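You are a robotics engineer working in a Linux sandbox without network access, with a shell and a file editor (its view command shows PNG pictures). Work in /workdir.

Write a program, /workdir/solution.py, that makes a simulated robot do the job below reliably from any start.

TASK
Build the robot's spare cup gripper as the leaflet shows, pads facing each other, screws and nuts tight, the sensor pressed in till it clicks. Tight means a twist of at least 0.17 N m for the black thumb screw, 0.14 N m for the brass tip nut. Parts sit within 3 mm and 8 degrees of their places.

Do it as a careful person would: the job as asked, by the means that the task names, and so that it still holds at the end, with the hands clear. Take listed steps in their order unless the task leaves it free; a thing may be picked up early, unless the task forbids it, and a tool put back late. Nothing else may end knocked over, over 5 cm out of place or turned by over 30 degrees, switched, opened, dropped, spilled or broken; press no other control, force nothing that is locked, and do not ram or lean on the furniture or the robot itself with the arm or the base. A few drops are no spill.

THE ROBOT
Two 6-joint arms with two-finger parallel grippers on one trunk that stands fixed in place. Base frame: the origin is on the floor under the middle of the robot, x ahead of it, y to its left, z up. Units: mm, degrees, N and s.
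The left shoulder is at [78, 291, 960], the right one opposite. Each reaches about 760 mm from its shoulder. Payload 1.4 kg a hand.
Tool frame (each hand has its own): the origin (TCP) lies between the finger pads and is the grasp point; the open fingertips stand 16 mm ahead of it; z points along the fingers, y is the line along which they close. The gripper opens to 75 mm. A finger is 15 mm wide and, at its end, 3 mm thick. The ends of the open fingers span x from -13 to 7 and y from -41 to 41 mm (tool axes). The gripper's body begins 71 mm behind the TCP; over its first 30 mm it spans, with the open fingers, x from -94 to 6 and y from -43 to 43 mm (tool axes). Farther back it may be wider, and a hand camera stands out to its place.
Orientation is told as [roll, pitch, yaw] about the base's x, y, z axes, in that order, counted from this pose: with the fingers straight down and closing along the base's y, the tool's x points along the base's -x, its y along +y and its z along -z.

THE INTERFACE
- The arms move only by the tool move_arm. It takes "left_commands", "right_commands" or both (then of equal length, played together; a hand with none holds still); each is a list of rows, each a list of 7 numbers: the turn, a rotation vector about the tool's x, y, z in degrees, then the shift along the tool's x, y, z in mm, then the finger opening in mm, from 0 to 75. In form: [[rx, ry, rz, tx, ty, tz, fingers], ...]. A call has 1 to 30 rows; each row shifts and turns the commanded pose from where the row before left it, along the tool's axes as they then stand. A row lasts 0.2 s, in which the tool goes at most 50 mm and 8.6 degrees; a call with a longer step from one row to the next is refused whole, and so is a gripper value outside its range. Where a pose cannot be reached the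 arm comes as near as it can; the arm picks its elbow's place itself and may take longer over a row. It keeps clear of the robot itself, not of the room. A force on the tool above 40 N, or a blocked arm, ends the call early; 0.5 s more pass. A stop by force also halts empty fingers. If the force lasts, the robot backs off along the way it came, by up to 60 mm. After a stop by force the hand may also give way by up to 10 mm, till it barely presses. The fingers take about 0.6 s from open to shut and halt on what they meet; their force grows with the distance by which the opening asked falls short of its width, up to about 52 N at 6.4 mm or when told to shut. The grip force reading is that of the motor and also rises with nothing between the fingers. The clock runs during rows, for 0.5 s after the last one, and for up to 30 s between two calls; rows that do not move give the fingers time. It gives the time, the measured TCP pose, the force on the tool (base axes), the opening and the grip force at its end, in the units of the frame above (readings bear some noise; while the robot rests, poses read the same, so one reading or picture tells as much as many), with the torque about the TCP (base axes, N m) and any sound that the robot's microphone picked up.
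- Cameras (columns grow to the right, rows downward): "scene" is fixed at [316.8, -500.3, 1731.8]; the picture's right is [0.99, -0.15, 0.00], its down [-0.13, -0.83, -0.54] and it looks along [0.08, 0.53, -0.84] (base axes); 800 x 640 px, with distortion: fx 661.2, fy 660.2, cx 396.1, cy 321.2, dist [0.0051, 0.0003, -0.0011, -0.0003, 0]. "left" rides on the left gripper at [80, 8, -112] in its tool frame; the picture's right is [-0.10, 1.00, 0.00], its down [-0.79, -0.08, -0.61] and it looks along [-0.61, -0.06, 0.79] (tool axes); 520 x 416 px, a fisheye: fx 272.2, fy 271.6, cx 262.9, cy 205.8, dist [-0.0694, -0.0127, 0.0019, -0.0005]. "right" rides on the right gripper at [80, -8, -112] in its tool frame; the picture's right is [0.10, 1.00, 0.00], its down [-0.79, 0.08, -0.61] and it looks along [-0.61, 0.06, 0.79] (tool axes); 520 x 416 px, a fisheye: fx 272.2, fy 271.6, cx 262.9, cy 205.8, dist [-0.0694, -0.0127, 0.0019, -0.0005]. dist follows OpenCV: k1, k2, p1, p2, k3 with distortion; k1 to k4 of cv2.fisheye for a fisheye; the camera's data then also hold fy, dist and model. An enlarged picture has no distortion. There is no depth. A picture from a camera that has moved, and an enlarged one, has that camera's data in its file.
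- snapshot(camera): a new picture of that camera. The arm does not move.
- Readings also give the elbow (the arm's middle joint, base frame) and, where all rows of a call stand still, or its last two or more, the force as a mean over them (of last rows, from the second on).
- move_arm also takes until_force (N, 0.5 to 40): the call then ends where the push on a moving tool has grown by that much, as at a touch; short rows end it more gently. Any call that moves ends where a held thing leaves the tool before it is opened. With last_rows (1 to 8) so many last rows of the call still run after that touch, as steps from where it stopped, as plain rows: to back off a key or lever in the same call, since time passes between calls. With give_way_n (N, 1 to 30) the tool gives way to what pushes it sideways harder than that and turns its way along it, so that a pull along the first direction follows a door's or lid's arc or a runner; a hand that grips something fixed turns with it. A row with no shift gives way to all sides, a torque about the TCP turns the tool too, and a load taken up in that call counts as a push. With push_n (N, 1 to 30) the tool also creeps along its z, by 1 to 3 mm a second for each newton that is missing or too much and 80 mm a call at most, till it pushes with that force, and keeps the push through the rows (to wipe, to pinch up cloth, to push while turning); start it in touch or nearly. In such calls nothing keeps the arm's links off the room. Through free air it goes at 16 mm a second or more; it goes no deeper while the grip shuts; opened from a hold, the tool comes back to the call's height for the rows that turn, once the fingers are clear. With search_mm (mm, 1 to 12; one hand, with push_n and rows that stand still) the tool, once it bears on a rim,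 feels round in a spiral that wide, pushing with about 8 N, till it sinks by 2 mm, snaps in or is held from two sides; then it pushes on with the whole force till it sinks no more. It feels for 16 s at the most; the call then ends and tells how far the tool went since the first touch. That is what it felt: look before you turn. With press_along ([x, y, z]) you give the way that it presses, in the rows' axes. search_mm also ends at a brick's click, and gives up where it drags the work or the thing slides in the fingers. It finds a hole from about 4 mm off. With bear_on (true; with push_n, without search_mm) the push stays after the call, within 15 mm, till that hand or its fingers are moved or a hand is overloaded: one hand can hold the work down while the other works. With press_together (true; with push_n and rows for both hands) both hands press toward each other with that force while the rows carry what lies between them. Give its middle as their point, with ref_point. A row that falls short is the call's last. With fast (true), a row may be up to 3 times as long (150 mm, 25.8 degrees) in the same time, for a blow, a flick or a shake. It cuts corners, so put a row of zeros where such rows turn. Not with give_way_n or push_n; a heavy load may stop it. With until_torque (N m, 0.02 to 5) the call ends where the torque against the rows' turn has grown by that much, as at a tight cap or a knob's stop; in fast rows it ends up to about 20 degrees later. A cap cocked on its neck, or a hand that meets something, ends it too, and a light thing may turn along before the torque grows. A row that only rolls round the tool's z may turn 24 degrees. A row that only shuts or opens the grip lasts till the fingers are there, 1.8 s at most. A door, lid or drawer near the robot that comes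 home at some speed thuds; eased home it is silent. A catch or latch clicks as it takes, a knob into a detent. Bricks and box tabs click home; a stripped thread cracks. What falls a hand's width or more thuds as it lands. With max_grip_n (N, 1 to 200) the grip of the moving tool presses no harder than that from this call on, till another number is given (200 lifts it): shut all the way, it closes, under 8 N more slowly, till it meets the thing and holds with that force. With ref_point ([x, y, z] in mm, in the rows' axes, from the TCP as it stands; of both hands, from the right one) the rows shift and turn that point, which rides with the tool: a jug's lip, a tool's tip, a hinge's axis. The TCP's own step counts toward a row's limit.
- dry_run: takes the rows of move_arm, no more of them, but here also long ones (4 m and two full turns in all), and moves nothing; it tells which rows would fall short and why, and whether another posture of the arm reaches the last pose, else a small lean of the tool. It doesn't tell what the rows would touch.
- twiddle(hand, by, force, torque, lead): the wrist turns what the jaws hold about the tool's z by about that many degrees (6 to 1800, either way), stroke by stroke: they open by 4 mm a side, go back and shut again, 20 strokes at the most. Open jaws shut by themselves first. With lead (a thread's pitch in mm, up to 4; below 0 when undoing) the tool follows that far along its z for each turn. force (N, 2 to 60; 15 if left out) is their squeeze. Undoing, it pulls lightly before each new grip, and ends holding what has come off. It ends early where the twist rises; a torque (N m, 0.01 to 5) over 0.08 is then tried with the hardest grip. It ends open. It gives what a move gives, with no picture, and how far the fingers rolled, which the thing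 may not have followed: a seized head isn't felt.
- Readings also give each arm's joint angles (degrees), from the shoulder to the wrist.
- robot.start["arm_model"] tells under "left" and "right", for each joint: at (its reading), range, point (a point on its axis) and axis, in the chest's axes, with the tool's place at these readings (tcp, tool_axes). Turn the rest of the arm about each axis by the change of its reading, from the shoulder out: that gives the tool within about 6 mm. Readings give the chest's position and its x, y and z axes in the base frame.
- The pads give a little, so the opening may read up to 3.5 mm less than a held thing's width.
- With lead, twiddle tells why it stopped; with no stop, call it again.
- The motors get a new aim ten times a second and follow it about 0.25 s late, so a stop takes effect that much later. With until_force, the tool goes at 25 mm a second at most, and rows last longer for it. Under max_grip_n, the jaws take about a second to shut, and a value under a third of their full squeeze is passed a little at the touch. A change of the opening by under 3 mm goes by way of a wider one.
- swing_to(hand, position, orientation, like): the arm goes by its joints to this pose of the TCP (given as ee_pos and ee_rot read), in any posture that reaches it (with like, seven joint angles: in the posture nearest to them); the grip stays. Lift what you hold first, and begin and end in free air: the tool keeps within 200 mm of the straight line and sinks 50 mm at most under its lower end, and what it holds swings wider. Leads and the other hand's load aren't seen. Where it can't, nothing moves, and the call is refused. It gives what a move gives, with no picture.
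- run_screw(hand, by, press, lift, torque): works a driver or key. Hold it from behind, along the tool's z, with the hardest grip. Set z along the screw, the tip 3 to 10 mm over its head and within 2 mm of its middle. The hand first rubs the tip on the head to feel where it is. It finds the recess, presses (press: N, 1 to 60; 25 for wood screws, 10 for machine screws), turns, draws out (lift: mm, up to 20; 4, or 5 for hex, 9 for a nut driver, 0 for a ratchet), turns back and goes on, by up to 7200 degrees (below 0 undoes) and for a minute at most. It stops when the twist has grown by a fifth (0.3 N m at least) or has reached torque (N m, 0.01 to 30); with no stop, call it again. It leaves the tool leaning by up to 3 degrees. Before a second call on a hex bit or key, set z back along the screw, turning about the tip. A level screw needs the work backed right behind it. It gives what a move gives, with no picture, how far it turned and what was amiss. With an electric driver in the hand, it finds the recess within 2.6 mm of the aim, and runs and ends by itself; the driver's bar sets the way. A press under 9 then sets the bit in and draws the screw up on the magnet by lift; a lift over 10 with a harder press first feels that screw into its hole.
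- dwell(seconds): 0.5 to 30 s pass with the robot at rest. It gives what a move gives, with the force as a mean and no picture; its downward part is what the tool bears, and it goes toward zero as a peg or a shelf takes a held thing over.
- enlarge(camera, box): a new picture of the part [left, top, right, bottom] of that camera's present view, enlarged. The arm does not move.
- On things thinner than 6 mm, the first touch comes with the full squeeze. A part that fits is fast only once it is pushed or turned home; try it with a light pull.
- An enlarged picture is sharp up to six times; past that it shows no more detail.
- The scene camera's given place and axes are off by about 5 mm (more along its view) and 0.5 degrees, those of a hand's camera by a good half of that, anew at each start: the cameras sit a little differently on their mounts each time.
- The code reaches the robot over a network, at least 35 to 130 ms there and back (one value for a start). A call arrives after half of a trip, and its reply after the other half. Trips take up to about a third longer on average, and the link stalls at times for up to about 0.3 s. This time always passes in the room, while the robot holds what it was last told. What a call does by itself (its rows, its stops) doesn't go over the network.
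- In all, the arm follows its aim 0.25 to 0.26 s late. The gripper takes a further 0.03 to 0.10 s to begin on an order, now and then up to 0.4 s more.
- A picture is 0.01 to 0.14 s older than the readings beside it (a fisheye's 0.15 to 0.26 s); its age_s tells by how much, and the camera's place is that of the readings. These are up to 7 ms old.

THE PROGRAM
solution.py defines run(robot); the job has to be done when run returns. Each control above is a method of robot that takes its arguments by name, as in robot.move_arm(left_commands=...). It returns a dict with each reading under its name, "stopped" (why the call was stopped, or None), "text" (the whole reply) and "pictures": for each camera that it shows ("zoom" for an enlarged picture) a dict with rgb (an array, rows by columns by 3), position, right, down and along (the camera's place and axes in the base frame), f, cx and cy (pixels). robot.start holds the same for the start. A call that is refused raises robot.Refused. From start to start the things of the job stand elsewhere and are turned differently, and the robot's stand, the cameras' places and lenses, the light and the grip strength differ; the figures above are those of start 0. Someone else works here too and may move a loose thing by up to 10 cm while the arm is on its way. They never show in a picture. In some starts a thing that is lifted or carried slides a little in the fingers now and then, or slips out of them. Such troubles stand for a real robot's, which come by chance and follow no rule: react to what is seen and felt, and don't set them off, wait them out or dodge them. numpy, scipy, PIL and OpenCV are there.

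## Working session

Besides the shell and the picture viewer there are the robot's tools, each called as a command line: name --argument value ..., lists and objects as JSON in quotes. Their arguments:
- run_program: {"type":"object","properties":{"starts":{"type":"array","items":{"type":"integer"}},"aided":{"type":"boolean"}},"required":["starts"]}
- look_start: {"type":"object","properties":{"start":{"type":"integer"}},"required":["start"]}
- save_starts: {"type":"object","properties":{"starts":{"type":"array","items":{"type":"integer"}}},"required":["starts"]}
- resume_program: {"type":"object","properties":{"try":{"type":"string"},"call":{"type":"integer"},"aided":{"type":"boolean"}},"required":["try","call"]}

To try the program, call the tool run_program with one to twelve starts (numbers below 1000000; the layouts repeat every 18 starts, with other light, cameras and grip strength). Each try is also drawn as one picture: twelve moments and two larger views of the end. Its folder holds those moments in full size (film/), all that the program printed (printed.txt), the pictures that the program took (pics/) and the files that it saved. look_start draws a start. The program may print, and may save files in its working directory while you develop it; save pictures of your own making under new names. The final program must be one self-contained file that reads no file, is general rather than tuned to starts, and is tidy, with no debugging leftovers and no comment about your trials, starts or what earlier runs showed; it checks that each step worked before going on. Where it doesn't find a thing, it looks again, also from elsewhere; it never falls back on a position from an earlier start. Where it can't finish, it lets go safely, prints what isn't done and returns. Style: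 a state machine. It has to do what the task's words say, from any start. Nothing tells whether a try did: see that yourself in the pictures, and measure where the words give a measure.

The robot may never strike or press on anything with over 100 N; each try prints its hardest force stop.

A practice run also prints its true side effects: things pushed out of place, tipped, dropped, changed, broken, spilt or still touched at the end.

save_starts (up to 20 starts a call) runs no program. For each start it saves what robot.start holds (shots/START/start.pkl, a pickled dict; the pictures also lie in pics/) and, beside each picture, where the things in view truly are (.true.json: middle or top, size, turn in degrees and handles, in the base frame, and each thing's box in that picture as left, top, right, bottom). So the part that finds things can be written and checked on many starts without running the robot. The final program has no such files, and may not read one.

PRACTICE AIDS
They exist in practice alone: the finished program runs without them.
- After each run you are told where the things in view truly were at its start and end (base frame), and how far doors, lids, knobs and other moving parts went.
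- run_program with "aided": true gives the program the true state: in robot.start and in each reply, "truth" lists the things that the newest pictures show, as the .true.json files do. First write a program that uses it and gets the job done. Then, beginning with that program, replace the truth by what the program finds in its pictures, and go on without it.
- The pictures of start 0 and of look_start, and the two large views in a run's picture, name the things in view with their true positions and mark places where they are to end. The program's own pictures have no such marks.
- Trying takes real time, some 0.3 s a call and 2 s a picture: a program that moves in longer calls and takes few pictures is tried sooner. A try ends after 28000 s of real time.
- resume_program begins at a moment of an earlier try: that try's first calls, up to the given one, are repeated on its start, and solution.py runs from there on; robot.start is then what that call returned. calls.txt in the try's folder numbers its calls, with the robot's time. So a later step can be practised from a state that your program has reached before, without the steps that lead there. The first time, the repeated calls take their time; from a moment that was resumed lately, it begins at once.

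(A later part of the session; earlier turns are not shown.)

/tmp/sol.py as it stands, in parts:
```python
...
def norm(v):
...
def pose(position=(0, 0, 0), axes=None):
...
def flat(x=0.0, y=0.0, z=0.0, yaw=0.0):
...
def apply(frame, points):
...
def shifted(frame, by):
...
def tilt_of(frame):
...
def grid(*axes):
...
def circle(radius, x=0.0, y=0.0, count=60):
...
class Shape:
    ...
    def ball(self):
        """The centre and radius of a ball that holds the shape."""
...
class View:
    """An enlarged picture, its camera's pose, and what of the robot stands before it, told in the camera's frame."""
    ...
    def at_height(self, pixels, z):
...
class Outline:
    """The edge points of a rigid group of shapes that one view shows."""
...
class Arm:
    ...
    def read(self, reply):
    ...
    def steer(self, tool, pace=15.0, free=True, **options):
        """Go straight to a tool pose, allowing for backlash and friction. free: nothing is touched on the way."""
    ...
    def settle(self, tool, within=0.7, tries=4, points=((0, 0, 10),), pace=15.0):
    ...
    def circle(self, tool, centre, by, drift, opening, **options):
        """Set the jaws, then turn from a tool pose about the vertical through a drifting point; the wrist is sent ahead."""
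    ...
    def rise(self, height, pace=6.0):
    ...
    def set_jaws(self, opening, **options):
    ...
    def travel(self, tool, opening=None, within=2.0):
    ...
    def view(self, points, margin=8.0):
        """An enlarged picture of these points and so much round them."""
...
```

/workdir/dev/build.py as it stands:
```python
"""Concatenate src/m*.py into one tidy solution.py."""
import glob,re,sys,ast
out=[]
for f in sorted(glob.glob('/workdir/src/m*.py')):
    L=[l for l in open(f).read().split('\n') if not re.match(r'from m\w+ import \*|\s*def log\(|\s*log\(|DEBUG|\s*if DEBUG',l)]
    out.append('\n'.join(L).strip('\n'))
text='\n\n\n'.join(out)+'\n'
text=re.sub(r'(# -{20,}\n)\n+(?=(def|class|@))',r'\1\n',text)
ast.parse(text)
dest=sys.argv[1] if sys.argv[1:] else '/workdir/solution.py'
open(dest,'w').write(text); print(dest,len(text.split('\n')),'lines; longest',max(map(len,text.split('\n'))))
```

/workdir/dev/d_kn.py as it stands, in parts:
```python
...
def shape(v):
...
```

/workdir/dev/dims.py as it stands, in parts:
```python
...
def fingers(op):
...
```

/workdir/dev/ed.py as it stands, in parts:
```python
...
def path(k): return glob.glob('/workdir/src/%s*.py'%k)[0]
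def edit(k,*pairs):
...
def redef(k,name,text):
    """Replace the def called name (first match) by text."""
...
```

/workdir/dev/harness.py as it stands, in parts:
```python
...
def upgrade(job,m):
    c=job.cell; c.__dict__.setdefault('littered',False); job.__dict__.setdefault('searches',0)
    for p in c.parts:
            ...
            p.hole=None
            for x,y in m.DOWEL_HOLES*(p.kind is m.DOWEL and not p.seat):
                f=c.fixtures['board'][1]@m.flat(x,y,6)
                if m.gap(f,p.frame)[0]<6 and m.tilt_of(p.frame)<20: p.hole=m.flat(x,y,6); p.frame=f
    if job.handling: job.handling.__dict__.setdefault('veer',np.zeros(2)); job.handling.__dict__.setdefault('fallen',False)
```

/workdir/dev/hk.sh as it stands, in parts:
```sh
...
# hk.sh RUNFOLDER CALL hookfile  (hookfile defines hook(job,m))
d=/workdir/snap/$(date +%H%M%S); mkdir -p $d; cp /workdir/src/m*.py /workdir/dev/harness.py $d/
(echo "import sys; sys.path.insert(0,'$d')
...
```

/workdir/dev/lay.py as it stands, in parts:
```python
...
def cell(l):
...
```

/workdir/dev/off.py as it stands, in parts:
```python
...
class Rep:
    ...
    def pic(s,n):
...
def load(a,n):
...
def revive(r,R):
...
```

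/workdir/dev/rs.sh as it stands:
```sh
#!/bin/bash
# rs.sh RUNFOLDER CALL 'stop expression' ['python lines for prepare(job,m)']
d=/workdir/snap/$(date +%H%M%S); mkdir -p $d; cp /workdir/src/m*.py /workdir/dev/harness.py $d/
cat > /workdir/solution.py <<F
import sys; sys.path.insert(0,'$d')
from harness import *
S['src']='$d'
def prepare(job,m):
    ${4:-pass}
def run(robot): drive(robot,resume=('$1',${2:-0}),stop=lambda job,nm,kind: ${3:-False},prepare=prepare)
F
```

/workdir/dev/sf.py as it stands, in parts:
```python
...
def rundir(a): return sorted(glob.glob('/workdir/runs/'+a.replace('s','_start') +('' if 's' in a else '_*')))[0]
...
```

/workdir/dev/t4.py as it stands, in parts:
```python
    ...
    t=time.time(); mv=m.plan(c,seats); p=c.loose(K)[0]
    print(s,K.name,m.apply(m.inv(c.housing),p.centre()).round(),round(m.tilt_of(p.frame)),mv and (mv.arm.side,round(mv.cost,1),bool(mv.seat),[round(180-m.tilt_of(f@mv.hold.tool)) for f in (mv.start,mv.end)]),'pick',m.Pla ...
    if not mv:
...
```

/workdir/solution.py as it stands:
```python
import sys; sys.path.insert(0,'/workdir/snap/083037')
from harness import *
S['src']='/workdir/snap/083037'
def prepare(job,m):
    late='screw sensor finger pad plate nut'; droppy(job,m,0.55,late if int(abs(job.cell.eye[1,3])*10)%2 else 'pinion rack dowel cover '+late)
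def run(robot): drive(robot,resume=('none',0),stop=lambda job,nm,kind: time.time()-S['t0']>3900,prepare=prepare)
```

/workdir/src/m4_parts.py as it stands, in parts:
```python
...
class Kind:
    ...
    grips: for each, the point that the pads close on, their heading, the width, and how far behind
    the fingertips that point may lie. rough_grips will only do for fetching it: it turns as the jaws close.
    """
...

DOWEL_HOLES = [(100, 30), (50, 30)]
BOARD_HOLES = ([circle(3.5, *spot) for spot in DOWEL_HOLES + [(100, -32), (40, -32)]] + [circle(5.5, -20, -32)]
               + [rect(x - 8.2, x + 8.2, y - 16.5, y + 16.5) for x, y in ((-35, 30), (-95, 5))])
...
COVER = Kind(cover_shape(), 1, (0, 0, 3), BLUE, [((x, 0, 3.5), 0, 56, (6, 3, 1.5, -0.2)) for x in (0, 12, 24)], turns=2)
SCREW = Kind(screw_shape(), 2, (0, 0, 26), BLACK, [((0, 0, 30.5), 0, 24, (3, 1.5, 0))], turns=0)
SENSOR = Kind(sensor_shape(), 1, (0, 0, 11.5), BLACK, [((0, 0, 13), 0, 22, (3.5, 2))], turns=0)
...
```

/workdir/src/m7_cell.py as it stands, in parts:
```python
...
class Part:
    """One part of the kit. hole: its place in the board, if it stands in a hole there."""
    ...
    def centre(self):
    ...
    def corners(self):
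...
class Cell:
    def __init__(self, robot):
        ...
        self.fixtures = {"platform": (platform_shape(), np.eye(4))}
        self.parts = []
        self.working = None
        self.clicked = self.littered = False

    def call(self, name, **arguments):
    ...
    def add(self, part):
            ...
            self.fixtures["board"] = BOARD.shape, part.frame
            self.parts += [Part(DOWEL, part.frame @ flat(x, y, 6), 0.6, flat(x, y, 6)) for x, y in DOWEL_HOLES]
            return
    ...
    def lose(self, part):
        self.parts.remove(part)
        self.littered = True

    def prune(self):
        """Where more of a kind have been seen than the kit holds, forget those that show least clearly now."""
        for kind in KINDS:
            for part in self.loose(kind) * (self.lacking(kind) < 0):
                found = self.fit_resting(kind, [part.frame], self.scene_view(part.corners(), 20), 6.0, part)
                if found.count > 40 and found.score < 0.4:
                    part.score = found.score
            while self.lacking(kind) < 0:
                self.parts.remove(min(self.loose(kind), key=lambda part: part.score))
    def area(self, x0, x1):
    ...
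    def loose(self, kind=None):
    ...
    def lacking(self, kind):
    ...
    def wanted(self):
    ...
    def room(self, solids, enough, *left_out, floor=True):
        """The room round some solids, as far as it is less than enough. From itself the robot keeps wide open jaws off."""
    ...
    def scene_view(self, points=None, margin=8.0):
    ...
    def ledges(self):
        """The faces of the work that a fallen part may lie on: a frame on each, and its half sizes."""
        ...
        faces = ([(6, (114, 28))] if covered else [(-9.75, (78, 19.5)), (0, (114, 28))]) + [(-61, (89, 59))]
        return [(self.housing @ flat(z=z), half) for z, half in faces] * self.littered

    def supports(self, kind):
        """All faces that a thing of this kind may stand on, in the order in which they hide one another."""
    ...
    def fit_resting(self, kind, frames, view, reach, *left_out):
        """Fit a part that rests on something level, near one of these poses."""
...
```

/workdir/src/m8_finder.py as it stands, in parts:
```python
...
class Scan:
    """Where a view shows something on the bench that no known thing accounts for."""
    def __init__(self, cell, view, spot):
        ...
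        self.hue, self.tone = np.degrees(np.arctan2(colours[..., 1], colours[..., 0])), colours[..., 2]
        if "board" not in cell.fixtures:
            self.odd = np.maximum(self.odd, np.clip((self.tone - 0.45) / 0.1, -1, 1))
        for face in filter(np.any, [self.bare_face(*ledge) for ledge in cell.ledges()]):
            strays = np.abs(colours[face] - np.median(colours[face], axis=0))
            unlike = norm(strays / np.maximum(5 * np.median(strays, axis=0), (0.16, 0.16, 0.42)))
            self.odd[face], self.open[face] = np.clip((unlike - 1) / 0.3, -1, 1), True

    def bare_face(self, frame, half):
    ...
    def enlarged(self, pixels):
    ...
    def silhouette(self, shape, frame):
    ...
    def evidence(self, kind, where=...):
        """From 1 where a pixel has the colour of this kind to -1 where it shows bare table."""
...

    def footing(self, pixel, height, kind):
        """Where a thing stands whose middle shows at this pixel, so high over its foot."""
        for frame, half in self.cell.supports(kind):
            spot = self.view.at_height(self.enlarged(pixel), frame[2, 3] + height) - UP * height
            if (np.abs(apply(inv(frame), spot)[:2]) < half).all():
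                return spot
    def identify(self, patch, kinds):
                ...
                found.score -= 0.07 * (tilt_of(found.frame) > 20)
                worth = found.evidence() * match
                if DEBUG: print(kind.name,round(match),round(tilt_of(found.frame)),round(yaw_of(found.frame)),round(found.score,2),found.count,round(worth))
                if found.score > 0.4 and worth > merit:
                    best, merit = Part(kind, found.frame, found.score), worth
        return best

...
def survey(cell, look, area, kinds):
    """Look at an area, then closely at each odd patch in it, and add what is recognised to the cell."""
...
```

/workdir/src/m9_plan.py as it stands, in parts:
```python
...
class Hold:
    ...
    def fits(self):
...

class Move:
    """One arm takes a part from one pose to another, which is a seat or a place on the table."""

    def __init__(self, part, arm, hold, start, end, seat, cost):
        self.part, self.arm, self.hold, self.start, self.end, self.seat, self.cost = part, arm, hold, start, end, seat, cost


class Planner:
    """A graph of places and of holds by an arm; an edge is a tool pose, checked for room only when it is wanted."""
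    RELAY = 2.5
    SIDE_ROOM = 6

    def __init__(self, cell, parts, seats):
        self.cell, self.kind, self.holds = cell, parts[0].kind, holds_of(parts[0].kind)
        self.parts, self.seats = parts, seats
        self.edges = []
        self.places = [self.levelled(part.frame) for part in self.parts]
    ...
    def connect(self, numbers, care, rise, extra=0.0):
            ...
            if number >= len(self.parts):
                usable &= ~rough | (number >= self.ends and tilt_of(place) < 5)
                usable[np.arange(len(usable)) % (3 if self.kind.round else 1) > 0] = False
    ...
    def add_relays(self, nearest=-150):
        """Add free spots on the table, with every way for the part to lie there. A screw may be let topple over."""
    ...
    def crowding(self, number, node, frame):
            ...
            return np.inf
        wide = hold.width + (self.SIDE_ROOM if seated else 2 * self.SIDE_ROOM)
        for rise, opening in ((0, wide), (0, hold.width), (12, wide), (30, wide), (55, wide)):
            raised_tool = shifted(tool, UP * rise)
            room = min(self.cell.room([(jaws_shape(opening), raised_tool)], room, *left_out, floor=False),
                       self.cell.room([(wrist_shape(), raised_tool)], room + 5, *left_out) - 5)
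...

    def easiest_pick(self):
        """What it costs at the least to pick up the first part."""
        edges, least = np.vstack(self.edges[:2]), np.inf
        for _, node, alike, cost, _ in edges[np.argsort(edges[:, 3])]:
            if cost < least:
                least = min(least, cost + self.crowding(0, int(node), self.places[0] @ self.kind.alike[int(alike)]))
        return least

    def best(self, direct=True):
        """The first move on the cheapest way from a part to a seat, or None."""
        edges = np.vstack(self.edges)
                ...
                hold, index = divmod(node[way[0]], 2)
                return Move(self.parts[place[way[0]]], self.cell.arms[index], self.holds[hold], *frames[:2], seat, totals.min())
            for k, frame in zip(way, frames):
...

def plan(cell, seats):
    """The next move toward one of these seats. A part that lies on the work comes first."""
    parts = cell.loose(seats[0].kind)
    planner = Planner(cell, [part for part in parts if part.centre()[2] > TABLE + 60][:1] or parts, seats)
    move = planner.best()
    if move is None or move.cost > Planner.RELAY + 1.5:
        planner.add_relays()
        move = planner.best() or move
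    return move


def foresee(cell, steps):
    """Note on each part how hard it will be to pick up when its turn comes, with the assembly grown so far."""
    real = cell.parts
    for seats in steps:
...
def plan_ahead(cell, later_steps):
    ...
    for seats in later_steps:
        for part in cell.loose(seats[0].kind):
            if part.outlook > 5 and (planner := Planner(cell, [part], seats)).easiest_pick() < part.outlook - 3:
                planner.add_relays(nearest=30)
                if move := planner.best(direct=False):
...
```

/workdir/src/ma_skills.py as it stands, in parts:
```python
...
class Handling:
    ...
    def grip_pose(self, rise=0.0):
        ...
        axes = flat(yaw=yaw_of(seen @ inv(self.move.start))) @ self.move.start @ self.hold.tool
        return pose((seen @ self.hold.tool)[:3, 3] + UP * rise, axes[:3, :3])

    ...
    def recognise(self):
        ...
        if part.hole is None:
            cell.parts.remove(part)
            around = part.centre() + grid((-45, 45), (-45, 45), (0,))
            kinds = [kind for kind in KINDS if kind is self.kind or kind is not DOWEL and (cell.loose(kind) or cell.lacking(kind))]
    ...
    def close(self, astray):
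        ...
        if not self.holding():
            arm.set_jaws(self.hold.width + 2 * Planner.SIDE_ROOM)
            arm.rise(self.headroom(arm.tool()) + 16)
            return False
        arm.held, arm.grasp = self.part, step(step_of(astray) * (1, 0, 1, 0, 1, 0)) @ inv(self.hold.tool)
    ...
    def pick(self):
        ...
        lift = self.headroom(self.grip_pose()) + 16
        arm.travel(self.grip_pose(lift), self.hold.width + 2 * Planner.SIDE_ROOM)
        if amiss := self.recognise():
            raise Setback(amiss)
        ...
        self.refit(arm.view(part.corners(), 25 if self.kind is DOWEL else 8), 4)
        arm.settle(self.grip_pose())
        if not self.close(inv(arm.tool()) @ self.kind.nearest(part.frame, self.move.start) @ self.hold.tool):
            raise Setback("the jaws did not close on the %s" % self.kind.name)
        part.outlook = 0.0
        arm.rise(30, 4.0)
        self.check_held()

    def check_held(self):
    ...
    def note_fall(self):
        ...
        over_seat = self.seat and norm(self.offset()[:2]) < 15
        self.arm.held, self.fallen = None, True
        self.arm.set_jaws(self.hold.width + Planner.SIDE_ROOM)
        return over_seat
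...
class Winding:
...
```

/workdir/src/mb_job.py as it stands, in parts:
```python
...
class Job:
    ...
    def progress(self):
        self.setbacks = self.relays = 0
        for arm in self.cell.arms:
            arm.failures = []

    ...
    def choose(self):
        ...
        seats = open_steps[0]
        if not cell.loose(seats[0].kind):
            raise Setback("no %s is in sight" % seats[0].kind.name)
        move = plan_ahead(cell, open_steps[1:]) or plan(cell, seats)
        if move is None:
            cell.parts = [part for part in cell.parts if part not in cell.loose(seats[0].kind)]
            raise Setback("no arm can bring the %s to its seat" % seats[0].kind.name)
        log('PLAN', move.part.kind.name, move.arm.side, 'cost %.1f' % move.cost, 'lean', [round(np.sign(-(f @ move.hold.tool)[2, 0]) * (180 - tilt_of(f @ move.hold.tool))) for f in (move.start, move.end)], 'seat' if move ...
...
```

```bash
cd /workdir/dev; cat > t6.py <<'E'
from off import *
import time
for a in sys.argv[1:]:
    run=rundir(a); F=fits(run); best={}
    for r in F:
        if 'identify' not in r['who'] or r['score']-0.07*(m.tilt_of(r['frame'])>20)<0.4: continue
        k=(r['name'],tuple((r['frame'][:2,3]/25).round()),r['views'][0]['cam'][0])
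        if k not in best or r['score']>best[k]['score']: best[k]=r
    out=[]
    for r in list(best.values())[:60]:
        v=r['views'][0]; job,nm,R=load(a,v['n']); c=job.cell; K=[k for k in m.KINDS+[m.BOARD] if k.name==r['name']][0]
        if K in (m.BOARD,m.COVER): continue
        if 'board' not in c.fixtures:
            c=load(a,130)[0].cell; c.parts=[p for p in c.parts if p.kind is m.COVER]
        for x in c.arms: x.held=None
        ctr=m.apply(r['frame'],K.shape.ball()[0]); c.parts=[p for p in c.parts if p.seat or m.norm(p.centre()-ctr)>15]
        d=revive(r,R); V=d['views'][0]; S=m.Scan(c,V,ctr); sil=S.silhouette(K.shape,r['frame'])
        if not sil.any(): continue
        cnt=len(m.Outline(V,d['group'],r['frame'],d['blockers']).points); V0=m.View(R.pic(v['n']),v['camera']); full=len(m.Outline(V0,d['group'],r['frame']).points)
        out.append('%s %s%d %s t%d s%.2f n%d/%d op%.2f ev%.2f'%(K.name.split()[-1],v['cam'][0],v['n'],m.apply(m.inv(c.housing),ctr).round().astype(int).tolist(),m.tilt_of(r['frame']),r['score'],cnt,full,S.open[sil].mean(),S.evidence(K,sil).mean()) if K is m.DOWEL or S.evidence(K,sil).mean()<0.3 or cnt<0.5*full else '.')
    print('==',a,*out,sep=' | ',flush=True)
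E
export OMP_NUM_THREADS=1; (timeout 200 python t6.py 039s163 039s168 039s170 039s175 > /tmp/a.txt 2>&1 &) ; timeout 200 python t6.py 039s176 039s169 039s172 039s173 038s149 038s160 038s144 038s146; sleep 3; cat /tmp/a.txt
```

```text
== | 039s176 | . | . | . | . | . | . | . | . | . | . | . | . | . | . | . | .
== | 039s169 | . | . | . | . | . | . | . | . | . | . | . | . | . | . | . | . | . | . | . | . | rack l348 [113, 144, -65] t93 s0.51 n291/293 op0.96 ev0.16
== | 039s172 | . | . | . | . | . | . | . | . | . | . | . | . | . | . | . | . | nut l182 [143, 11, -59] t90 s0.49 n31/31 op0.00 ev0.00 | . | . | . | . | . | . | . | . | . | . | . | . | . | finger r840 [-86, 127, -58] t89 s0.48 n196/196 op0.01 ev-0.01 | finger r840 [-86, 127, -58] t90 s0.48 n214/214 op0.01 ev-0.01 | . | . | . | . | . | . | . | . | . | . | . | . | . | . | . | . | .
== | 039s173 | . | . | . | . | . | . | . | . | . | . | . | . | . | . | . | . | . | . | . | plate l214 [323, -77, -58] t89 s0.57 n29/29 op0.14 ev-0.06 | .
== | 038s149 | . | . | . | . | . | . | . | . | . | . | . | . | . | . | . | . | . | . | . | . | . | . | plate r684 [-162, 106, -58] t90 s0.47 n73/124 op1.00 ev0.21 | . | finger l688 [-130, 112, -58] t89 s0.47 n201/213 op0.08 ev0.03 | finger l688 [-128, 113, -58] t90 s0.49 n188/196 op0.11 ev0.01 | . | . | finger l743 [-110, 103, -57] t89 s0.47 n158/158 op0.02 ev-0.02 | .
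== | 038s160 | . | . | . | . | . | . | . | . | . | . | . | . | . | . | . | rack r157 [26, -189, -23] t0 s0.51 n352/352 op0.09 ev-0.02 | finger r170 [-346, -88, -57] t89 s0.51 n100/100 op1.00 ev0.27 | . | . | . | finger l208 [-306, -230, -56] t89 s0.48 n30/50 op0.13 ev-0.11 | .
== | 038s144 | . | . | . | . | . | . | . | . | . | . | . | . | . | . | . | . | . | . | . | . | . | . | . | . | . | finger r614 [-186, -17, -58] t90 s0.51 n211/211 op0.00 ev0.00 | . | . | finger l675 [-188, -15, -58] t89 s0.58 n195/195 op0.03 ev-0.03 | finger l675 [-189, -11, -58] t89 s0.51 n196/196 op0.04 ev-0.03 | . | . | . | . | . | . | . | .
== | 038s146 | . | . | . | . | . | . | . | . | . | . | . | . | . | . | . | rack s33 [296, -173, -23] t0 s0.65 n393/393 op1.00 ev0.29 | . | . | . | . | . | . | . | . | . | . | . | . | . | . | . | . | .
== | 039s163 | . | . | . | . | . | . | . | . | . | . | . | . | . | . | . | . | . | . | . | dowel s248 [48, 21, -58] t89 s0.48 n25/31 op0.58 ev0.55 | dowel r340 [-55, 23, -58] t90 s0.48 n31/31 op0.88 ev0.59 | dowel s347 [-47, 21, -58] t90 s0.59 n25/31 op0.58 ev0.39 | dowel s362 [-47, 21, -58] t89 s0.52 n17/32 op0.56 ev0.32 | dowel s380 [60, 21, -58] t89 s0.49 n25/31 op0.65 ev0.58 | dowel l413 [-44, 22, -58] t90 s0.48 n26/30 op0.57 ev0.48 | dowel l413 [-76, 22, -58] t89 s0.55 n22/22 op0.61 ev0.32 | dowel r452 [-238, -80, -67] t89 s0.70 n13/33 op1.00 ev0.91 | dowel r452 [-248, -75, -67] t89 s0.53 n13/33 op1.00 ev1.00 | dowel l499 [-43, 22, -58] t89 s0.48 n16/30 op0.47 ev0.44
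== | 039s168 | . | . | . | . | . | . | . | nut s25 [-199, -12, -63] t0 s0.53 n79/101 op0.67 ev0.26 | . | . | . | . | . | . | . | . | . | . | . | . | . | plate l611 [210, 162, -66] t0 s0.46 n65/115 op0.02 ev-0.01 | . | . | dowel s1012 [120, 183, -67] t90 s0.91 n11/30 op0.47 ev0.41 | dowel s1050 [118, 183, -67] t90 s0.91 n11/30 op0.48 ev0.39 | dowel s993 [116, 180, -67] t90 s0.77 n13/30 op0.53 ev0.46
== | 039s170 | . | . | . | . | . | . | . | . | . | . | . | . | . | . | plate s35 [234, -36, -55] t90 s0.61 n91/91 op1.00 ev-0.11 | plate s35 [238, -37, -58] t89 s0.53 n89/89 op1.00 ev-0.10 | . | . | dowel s570 [-488, 143, -67] t89 s0.53 n12/32 op0.40 ev0.32 | dowel s416 [-487, 149, -67] t90 s0.58 n18/21 op0.88 ev0.69 | dowel l495 [375, 94, -67] t89 s0.57 n27/43 op0.22 ev0.22 | dowel l496 [93, 73, -67] t90 s0.50 n19/27 op0.79 ev0.73 | dowel l552 [371, 104, -67] t90 s0.51 n20/32 op0.09 ev0.06
== | 039s175 | . | . | . | . | . | . | . | . | . | . | . | . | . | . | . | . | . | dowel s275 [-220, 113, -51] t89 s0.64 n31/31 op1.00 ev0.58
```

```bash
cd /workdir/dev; cat > e1.py <<'E'
from ed import *
edit('m7','''        self.parts = []
        self.working = None
        self.clicked = self.littered = False
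''','''        self.parts, self.lost, self.doubted = [], [], []
        self.working = None
        self.clicked = False
''','''        self.parts.remove(part)
        self.littered = True
''','''        self.parts.remove(part)
        self.lost.append(part)

    def doubt(self, part):
        """Forget what may have been taken for a part in error, and don't take it for one again."""
        self.parts.remove(part)
        self.doubted.append(part)

    def believes(self, part):
        return not any(other.kind is part.kind and norm(other.centre() - part.centre()) < 15 for other in self.doubted)
''','for z, half in faces] * self.littered','for z, half in faces] * bool(self.lost)')
edit('m8','''                if found.score > 0.4 and worth > merit:
                    best, merit = Part(kind, found.frame, found.score), worth
''','''                if found.score > 0.4 and found.count > 19 and worth > merit and self.cell.believes(part):
                    best, merit = part, worth
''','''                worth = found.evidence() * match
''','''                part, worth = Part(kind, found.frame, found.score), found.evidence() * match
''')
open(path('m8'),'a').write('''

def find_standing_dowel(cell, places, reach):
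    """An upright dowel mirrors what is round it and shows only by its edges. places: each a pose and its hole in the board."""
    for frame, hole in places:
        if cell.lacking(DOWEL) > 0:
            found = cell.fit_resting(DOWEL, [frame], cell.scene_view(apply(frame, DOWEL.shape.corners()), reach), reach)
            part = Part(DOWEL, found.frame if hole is None else frame, found.score, hole)
            if found.score > 0.42 and cell.believes(part) and cell.room([(DOWEL.shape, shifted(part.frame, UP * 12))], 1) >= 1:
                cell.add(part)


def survey_bench(cell):
    """Look over the whole bench with the scene camera, for the parts that are unaccounted for."""
    if "board" not in cell.fixtures:
        survey(cell, cell.scene_view, cell.area(-560, 560), [BOARD, COVER])
    if "board" in cell.fixtures:
        find_standing_dowel(cell, [(cell.fixtures["board"][1] @ hole, hole) for hole in DOWEL_HOLES], 2.0)
    kinds = cell.wanted()
    for x in (-380, 0, 380) * bool(kinds):
        survey(cell, cell.scene_view, cell.area(x - 200, x + 200), kinds)
    for part in [part for part in cell.lost if part.kind is DOWEL][-1:]:
        spots = part.centre() + grid((0, -60, 60), (0, -60, 60), (0,))
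        find_standing_dowel(cell, [(pose(cell.footing(DOWEL, lambda z: np.r_[spot[:2], z])), None) for spot in spots], 35.0)
    cell.prune()
''')
redef('m8','footing','''
    def footing(self, pixel, height, kind):
        """Where a thing stands whose middle shows at this pixel, so high over its foot."""
        return self.cell.footing(kind, lambda z: self.view.at_height(self.enlarged(pixel), z + height) - UP * height)
''')
redef('m7','supports','''
    def footing(self, kind, spot_at):
        """The topmost place for a thing of this kind to stand on, given where it would be at each height."""
        sizes = {"board": (16, (125, 60))} if kind is not COVER else {"board": (16, (125, 60)), "cradle": (0, (40, 30))}
        faces = [(self.fixtures[name][1] @ flat(z=top), half) for name, (top, half) in sizes.items() if name in self.fixtures]
        for frame, half in self.ledges() + faces:
            if (np.abs(apply(inv(frame), spot_at(frame[2, 3]))[:2]) < half).all():
                return spot_at(frame[2, 3])
        return spot_at(TABLE + (12 if kind is COVER and "cradle" not in self.fixtures else 0))
''')
edit('m7','''[Part(DOWEL, part.frame @ flat(x, y, 6), 0.6, flat(x, y, 6)) for x, y in DOWEL_HOLES]''','''[Part(DOWEL, part.frame @ hole, 0.6, hole) for hole in DOWEL_HOLES]''')
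edit('m4','''DOWEL_HOLES = [(100, 30), (50, 30)]
BOARD_HOLES = ([circle(3.5, *spot) for spot in DOWEL_HOLES + [(100, -32), (40, -32)]]''','''DOWEL_HOLES = [flat(100, 30, 6), flat(50, 30, 6)]
BOARD_HOLES = ([circle(3.5, *spot) for spot in ((100, 30), (50, 30), (100, -32), (40, -32))]''')
edit('mb','''            if "board" not in cell.fixtures:
                survey(cell, cell.scene_view, cell.area(-560, 560), [BOARD, COVER])
            kinds = cell.wanted()
            for x in (-380, 0, 380):
                survey(cell, cell.scene_view, cell.area(x - 200, x + 200), kinds)
            cell.prune()
''','''            survey_bench(cell)
''','''        if not cell.loose(seats[0].kind):
''','''        if not cell.loose(seats[0].kind):
            cell.doubted = []
''','''            cell.parts = [part for part in cell.parts if part not in cell.loose(seats[0].kind)]
''','''            for part in cell.loose(seats[0].kind):
                cell.doubt(part)
''','''        self.setbacks = self.relays = 0
        for arm''','''        self.setbacks = self.relays = 0
        self.cell.doubted = []
        for arm''')
edit('ma','''            cell.parts.remove(part)
            return "the %s is not where it was seen"''','''            cell.doubt(part)
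            return "the %s is not where it was seen"''',
'''        self.arm.held, self.fallen = None, True
''','''        self.part.frame, self.arm.held, self.fallen = self.held_frame(), None, True
''',
'''[:3, 3] + UP * rise, axes[:3, :3])''','''[:3, 3] + self.move.access.way(axes) * rise, axes[:3, :3])''',
'''            arm.set_jaws(self.hold.width + 2 * Planner.SIDE_ROOM)
            arm.rise(self.headroom(arm.tool()) + 16)
''','''            arm.set_jaws(self.hold.width + self.move.access.spare)
            self.back_off(self.headroom(arm.tool()) + 16, 6.0)
''',
'''        arm.travel(self.grip_pose(lift), self.hold.width + 2 * Planner.SIDE_ROOM)
''','''        arm.travel(self.grip_pose(lift), self.hold.width + self.move.access.spare)
''',
'''        arm.settle(self.grip_pose())
''','''        arm.settle(self.grip_pose())
        if (thickness := np.ptp(part.corners()[:, 2])) < 8 and self.kind is DOWEL:
            arm.steer(self.grip_pose(self.headroom(self.grip_pose()) - thickness - 1), 2.0, free=False)
''',
'''        arm.rise(30, 4.0)
        self.check_held()
''','''        self.back_off(30, 4.0)
        self.check_held()

    def back_off(self, height, pace):
        tool = self.arm.tool()
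        self.arm.steer(shifted(tool, (UP if self.retakes else self.move.access.way(tool)) * height), pace, free=False)
''',
'self.hold.width + 2 * Planner.SIDE_ROOM)\n        self.cell.sight_seat','self.hold.width + ROOMY.spare)\n        self.cell.sight_seat')
s=open(path('ma')).read().replace('Planner.SIDE_ROOM','SNUG.spare'); open(path('ma'),'w').write(s)
edit('m9','''class Move:''','''class Access:
    """How a hand comes in and leaves: so much wider than the part, and so far along the slant of its fingers."""

    def __init__(self, spare, slant=0.0):
        self.spare, self.slant = spare, slant

    def way(self, tool):
        return UP - self.slant * tool[:3, 2] * (1, 1, 0)


ROOMY, NARROW, SLANTING, SNUG = Access(12), Access(7), Access(7, 1.2), Access(6)


class Move:''','''    def __init__(self, part, arm, hold, start, end, seat, cost):
        self.part, self.arm, self.hold, self.start, self.end, self.seat, self.cost = part, arm, hold, start, end, seat, cost
''','''    def __init__(self, part, arm, hold, access, start, end, seat, cost):
        self.part, self.arm, self.hold, self.access = part, arm, hold, access
        self.start, self.end, self.seat, self.cost = start, end, seat, cost
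''','''    SIDE_ROOM = 6

    def __init__(self, cell, parts, seats):''','''
    def __init__(self, cell, parts, seats, access=ROOMY):''','''        self.parts, self.seats = parts, seats
''','''        self.parts, self.seats, self.access = parts, seats, access
''','''        wide = hold.width + (self.SIDE_ROOM if seated else 2 * self.SIDE_ROOM)
''','''        access = self.access if number < len(self.parts) else SNUG if seated else ROOMY
        wide = hold.width + access.spare
''','''            raised_tool = shifted(tool, UP * rise)
''','''            raised_tool = shifted(tool, access.way(tool) * rise)
''','''                return Move(self.parts[place[way[0]]], self.cell.arms[index], self.holds[hold], *frames[:2], seat, totals.min())''',
'''                part, arm = self.parts[place[way[0]]], self.cell.arms[index]
                return Move(part, arm, self.holds[hold], self.access, *frames[:2], seat, totals.min())''')
redef('m9','plan','''
def plan(cell, seats):
    """The next move toward one of these seats, or None. A part that lies on the work comes first."""
    parts = cell.loose(seats[0].kind)
    for access in (ROOMY, NARROW, SLANTING):
        planner = Planner(cell, [part for part in parts if part.centre()[2] > TABLE + 60][:1] or parts, seats, access)
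        move = planner.best()
        if (move is None or move.cost > Planner.RELAY + 1.5) and planner.easiest_pick() < np.inf:
            planner.add_relays()
            move = planner.best() or move
        if move:
            return move
    return None
''')
redef('m9','easiest_pick','''
    def easiest_pick(self):
        """What it costs at the least to pick up one of the parts."""
        edges, least = np.vstack(self.edges), np.inf
        edges = edges[edges[:, 0] < len(self.parts)]
        for (number, node, alike), cost in zip(edges[np.argsort(edges[:, 3]), :3].astype(int), np.sort(edges[:, 3])):
            if cost < least:
                least = min(least, cost + self.crowding(number, node, self.places[number] @ self.kind.alike[alike]))
        return least
''')
s=open('harness.py').read()
s=s.replace("c.__dict__.setdefault('littered',False);","c.__dict__.setdefault('lost',[m.Part(m.DOWEL,c.fixtures['board'][1],0)]); c.__dict__.setdefault('doubted',[]);")
s=s.replace("for x,y in m.DOWEL_HOLES*(","for x,y in [(100,30),(50,30)]*(")
s=s.replace("if job.handling: job.handling.__dict__","if job.handling: job.handling.move.__dict__.setdefault('access',m.ROOMY); job.handling.__dict__")
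open('harness.py','w').write(s)
E
python e1.py; grep -n "littered\|supports\|SIDE_ROOM" ../src/*.py; export OMP_NUM_THREADS=1; (timeout 250 python t4.py 172 166 175 > /tmp/a.txt 2>&1 &); timeout 250 python t4.py 173 167 169; sleep 10; cat /tmp/a.txt
```

```text
{'pinion': [(0, 62), (90, 21)], 'jaw rack': [(0, 30), (94, 26), (100, 55), (94, 28)], 'dowel': [(0, 9), (90, 30)], 'cover': [(0, 84), (180, 84)], 'thumb screw': [(0, 6), (180, 47), (90, 5), (69, 16)], 'sensor': [(0, 22), (180, 52), (90, 17), (123, 6), (38, 14)], 'finger': [(0, 24), (180, 22), (90, 43), (90, 47), (90, 47), (90, 40)], 'pad': [(0, 17), (90, 44), (90, 67)], 'tip plate': [(0, 69), (90, 15), (90, 21), (90, 18)], 'tip nut': [(0, 48), (180, 57), (90, 17), (56, 10)]}
173 thumb screw [-102.  -61.  -52.] 180 None pick inf 5.7s
edges 613
(-0.7, [-0.7, 0.3, 1.1, 8.0], 20, np.float64(0.6), True)
(-0.6, [-0.6, 4.3, 8.0, 8.0], 20, np.float64(0.8), True)
(-0.3, [-0.3, 2.3, 5.2, 8.0], 20, np.float64(0.5), True)
(-0.3, [-0.3, 2.8, 5.5, 8.0], 20, np.float64(0.7), True)
(-0.2, [-0.2, 1.6, 6.0, 8.0], 20, np.float64(0.9), True)
167 jaw rack [ 58. 126. -65.] 94 ('left', np.float64(18.5), False, [15, 15]) pick 0.8413429640542148 0.8s
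169 jaw rack [ 99. 126. -24.] 0 ('left', np.float64(4.0), True, [40, 40]) pick 0.010544597529625275 0.7s
```

```bash
cd /workdir/dev; cat /tmp/a.txt | tail -n +2; cat > e1.py <<'E'
from ed import *
edit('m4','''[((0, 0, 30.5), 0, 24, (3, 1.5, 0))], turns=0)''','''[((0, 0, 30.5), 0, 24, (3, 1.5, 0))], [((0, 0, 19), 0, 12, (3,))], turns=0)''',
'rough_grips will only do for fetching it: it turns as the jaws close.','rough_grips will only do for fetching it: it may turn in them.')
edit('m9','(number >= self.ends and tilt_of(place) < 5)','(number >= self.ends and abs(place[2, 2]) > 0.99)')
E
python e1.py; export OMP_NUM_THREADS=1; timeout 250 python t4.py 173 | tail -n +2
```

```text
172 tip nut [-120.   -5.  -63.] 0 ('right', np.float64(3.4), True, [30, 30]) pick inf 23.0s
166 sensor [ 3.  9. 15.] 0 ('left', np.float64(0.9), True, [10, 10]) pick 0.03740672191613612 1.0s
175 dowel [-220.  113.  -51.] 90 ('right', np.float64(20.5), False, [0, 0]) pick 1.4067275861078268 4.6s
173 thumb screw [-102.  -61.  -52.] 180 ('right', np.float64(21.4), False, [30, 30]) pick 3.95147290255603 9.6s
```

```bash
cd /workdir; python dev/build.py /tmp/sol.py; python -m pyflakes /tmp/sol.py 2>&1 | head; dev/rs.sh none 0 "time.time()-S['t0']>3000 or job.setbacks>6" "droppy(job,m,0.17,'pinion rack dowel dowel cover screw sensor finger pad plate nut')"; cat solution.py
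```

```text
/tmp/sol.py 2775 lines; longest 153
python3.13: No module named pyflakes
import sys; sys.path.insert(0,'/workdir/snap/163810')
from harness import *
S['src']='/workdir/snap/163810'
def prepare(job,m):
    droppy(job,m,0.17,'pinion rack dowel dowel cover screw sensor finger pad plate nut')
def run(robot): drive(robot,resume=('none',0),stop=lambda job,nm,kind: time.time()-S['t0']>3000 or job.setbacks>6,prepare=prepare)
```

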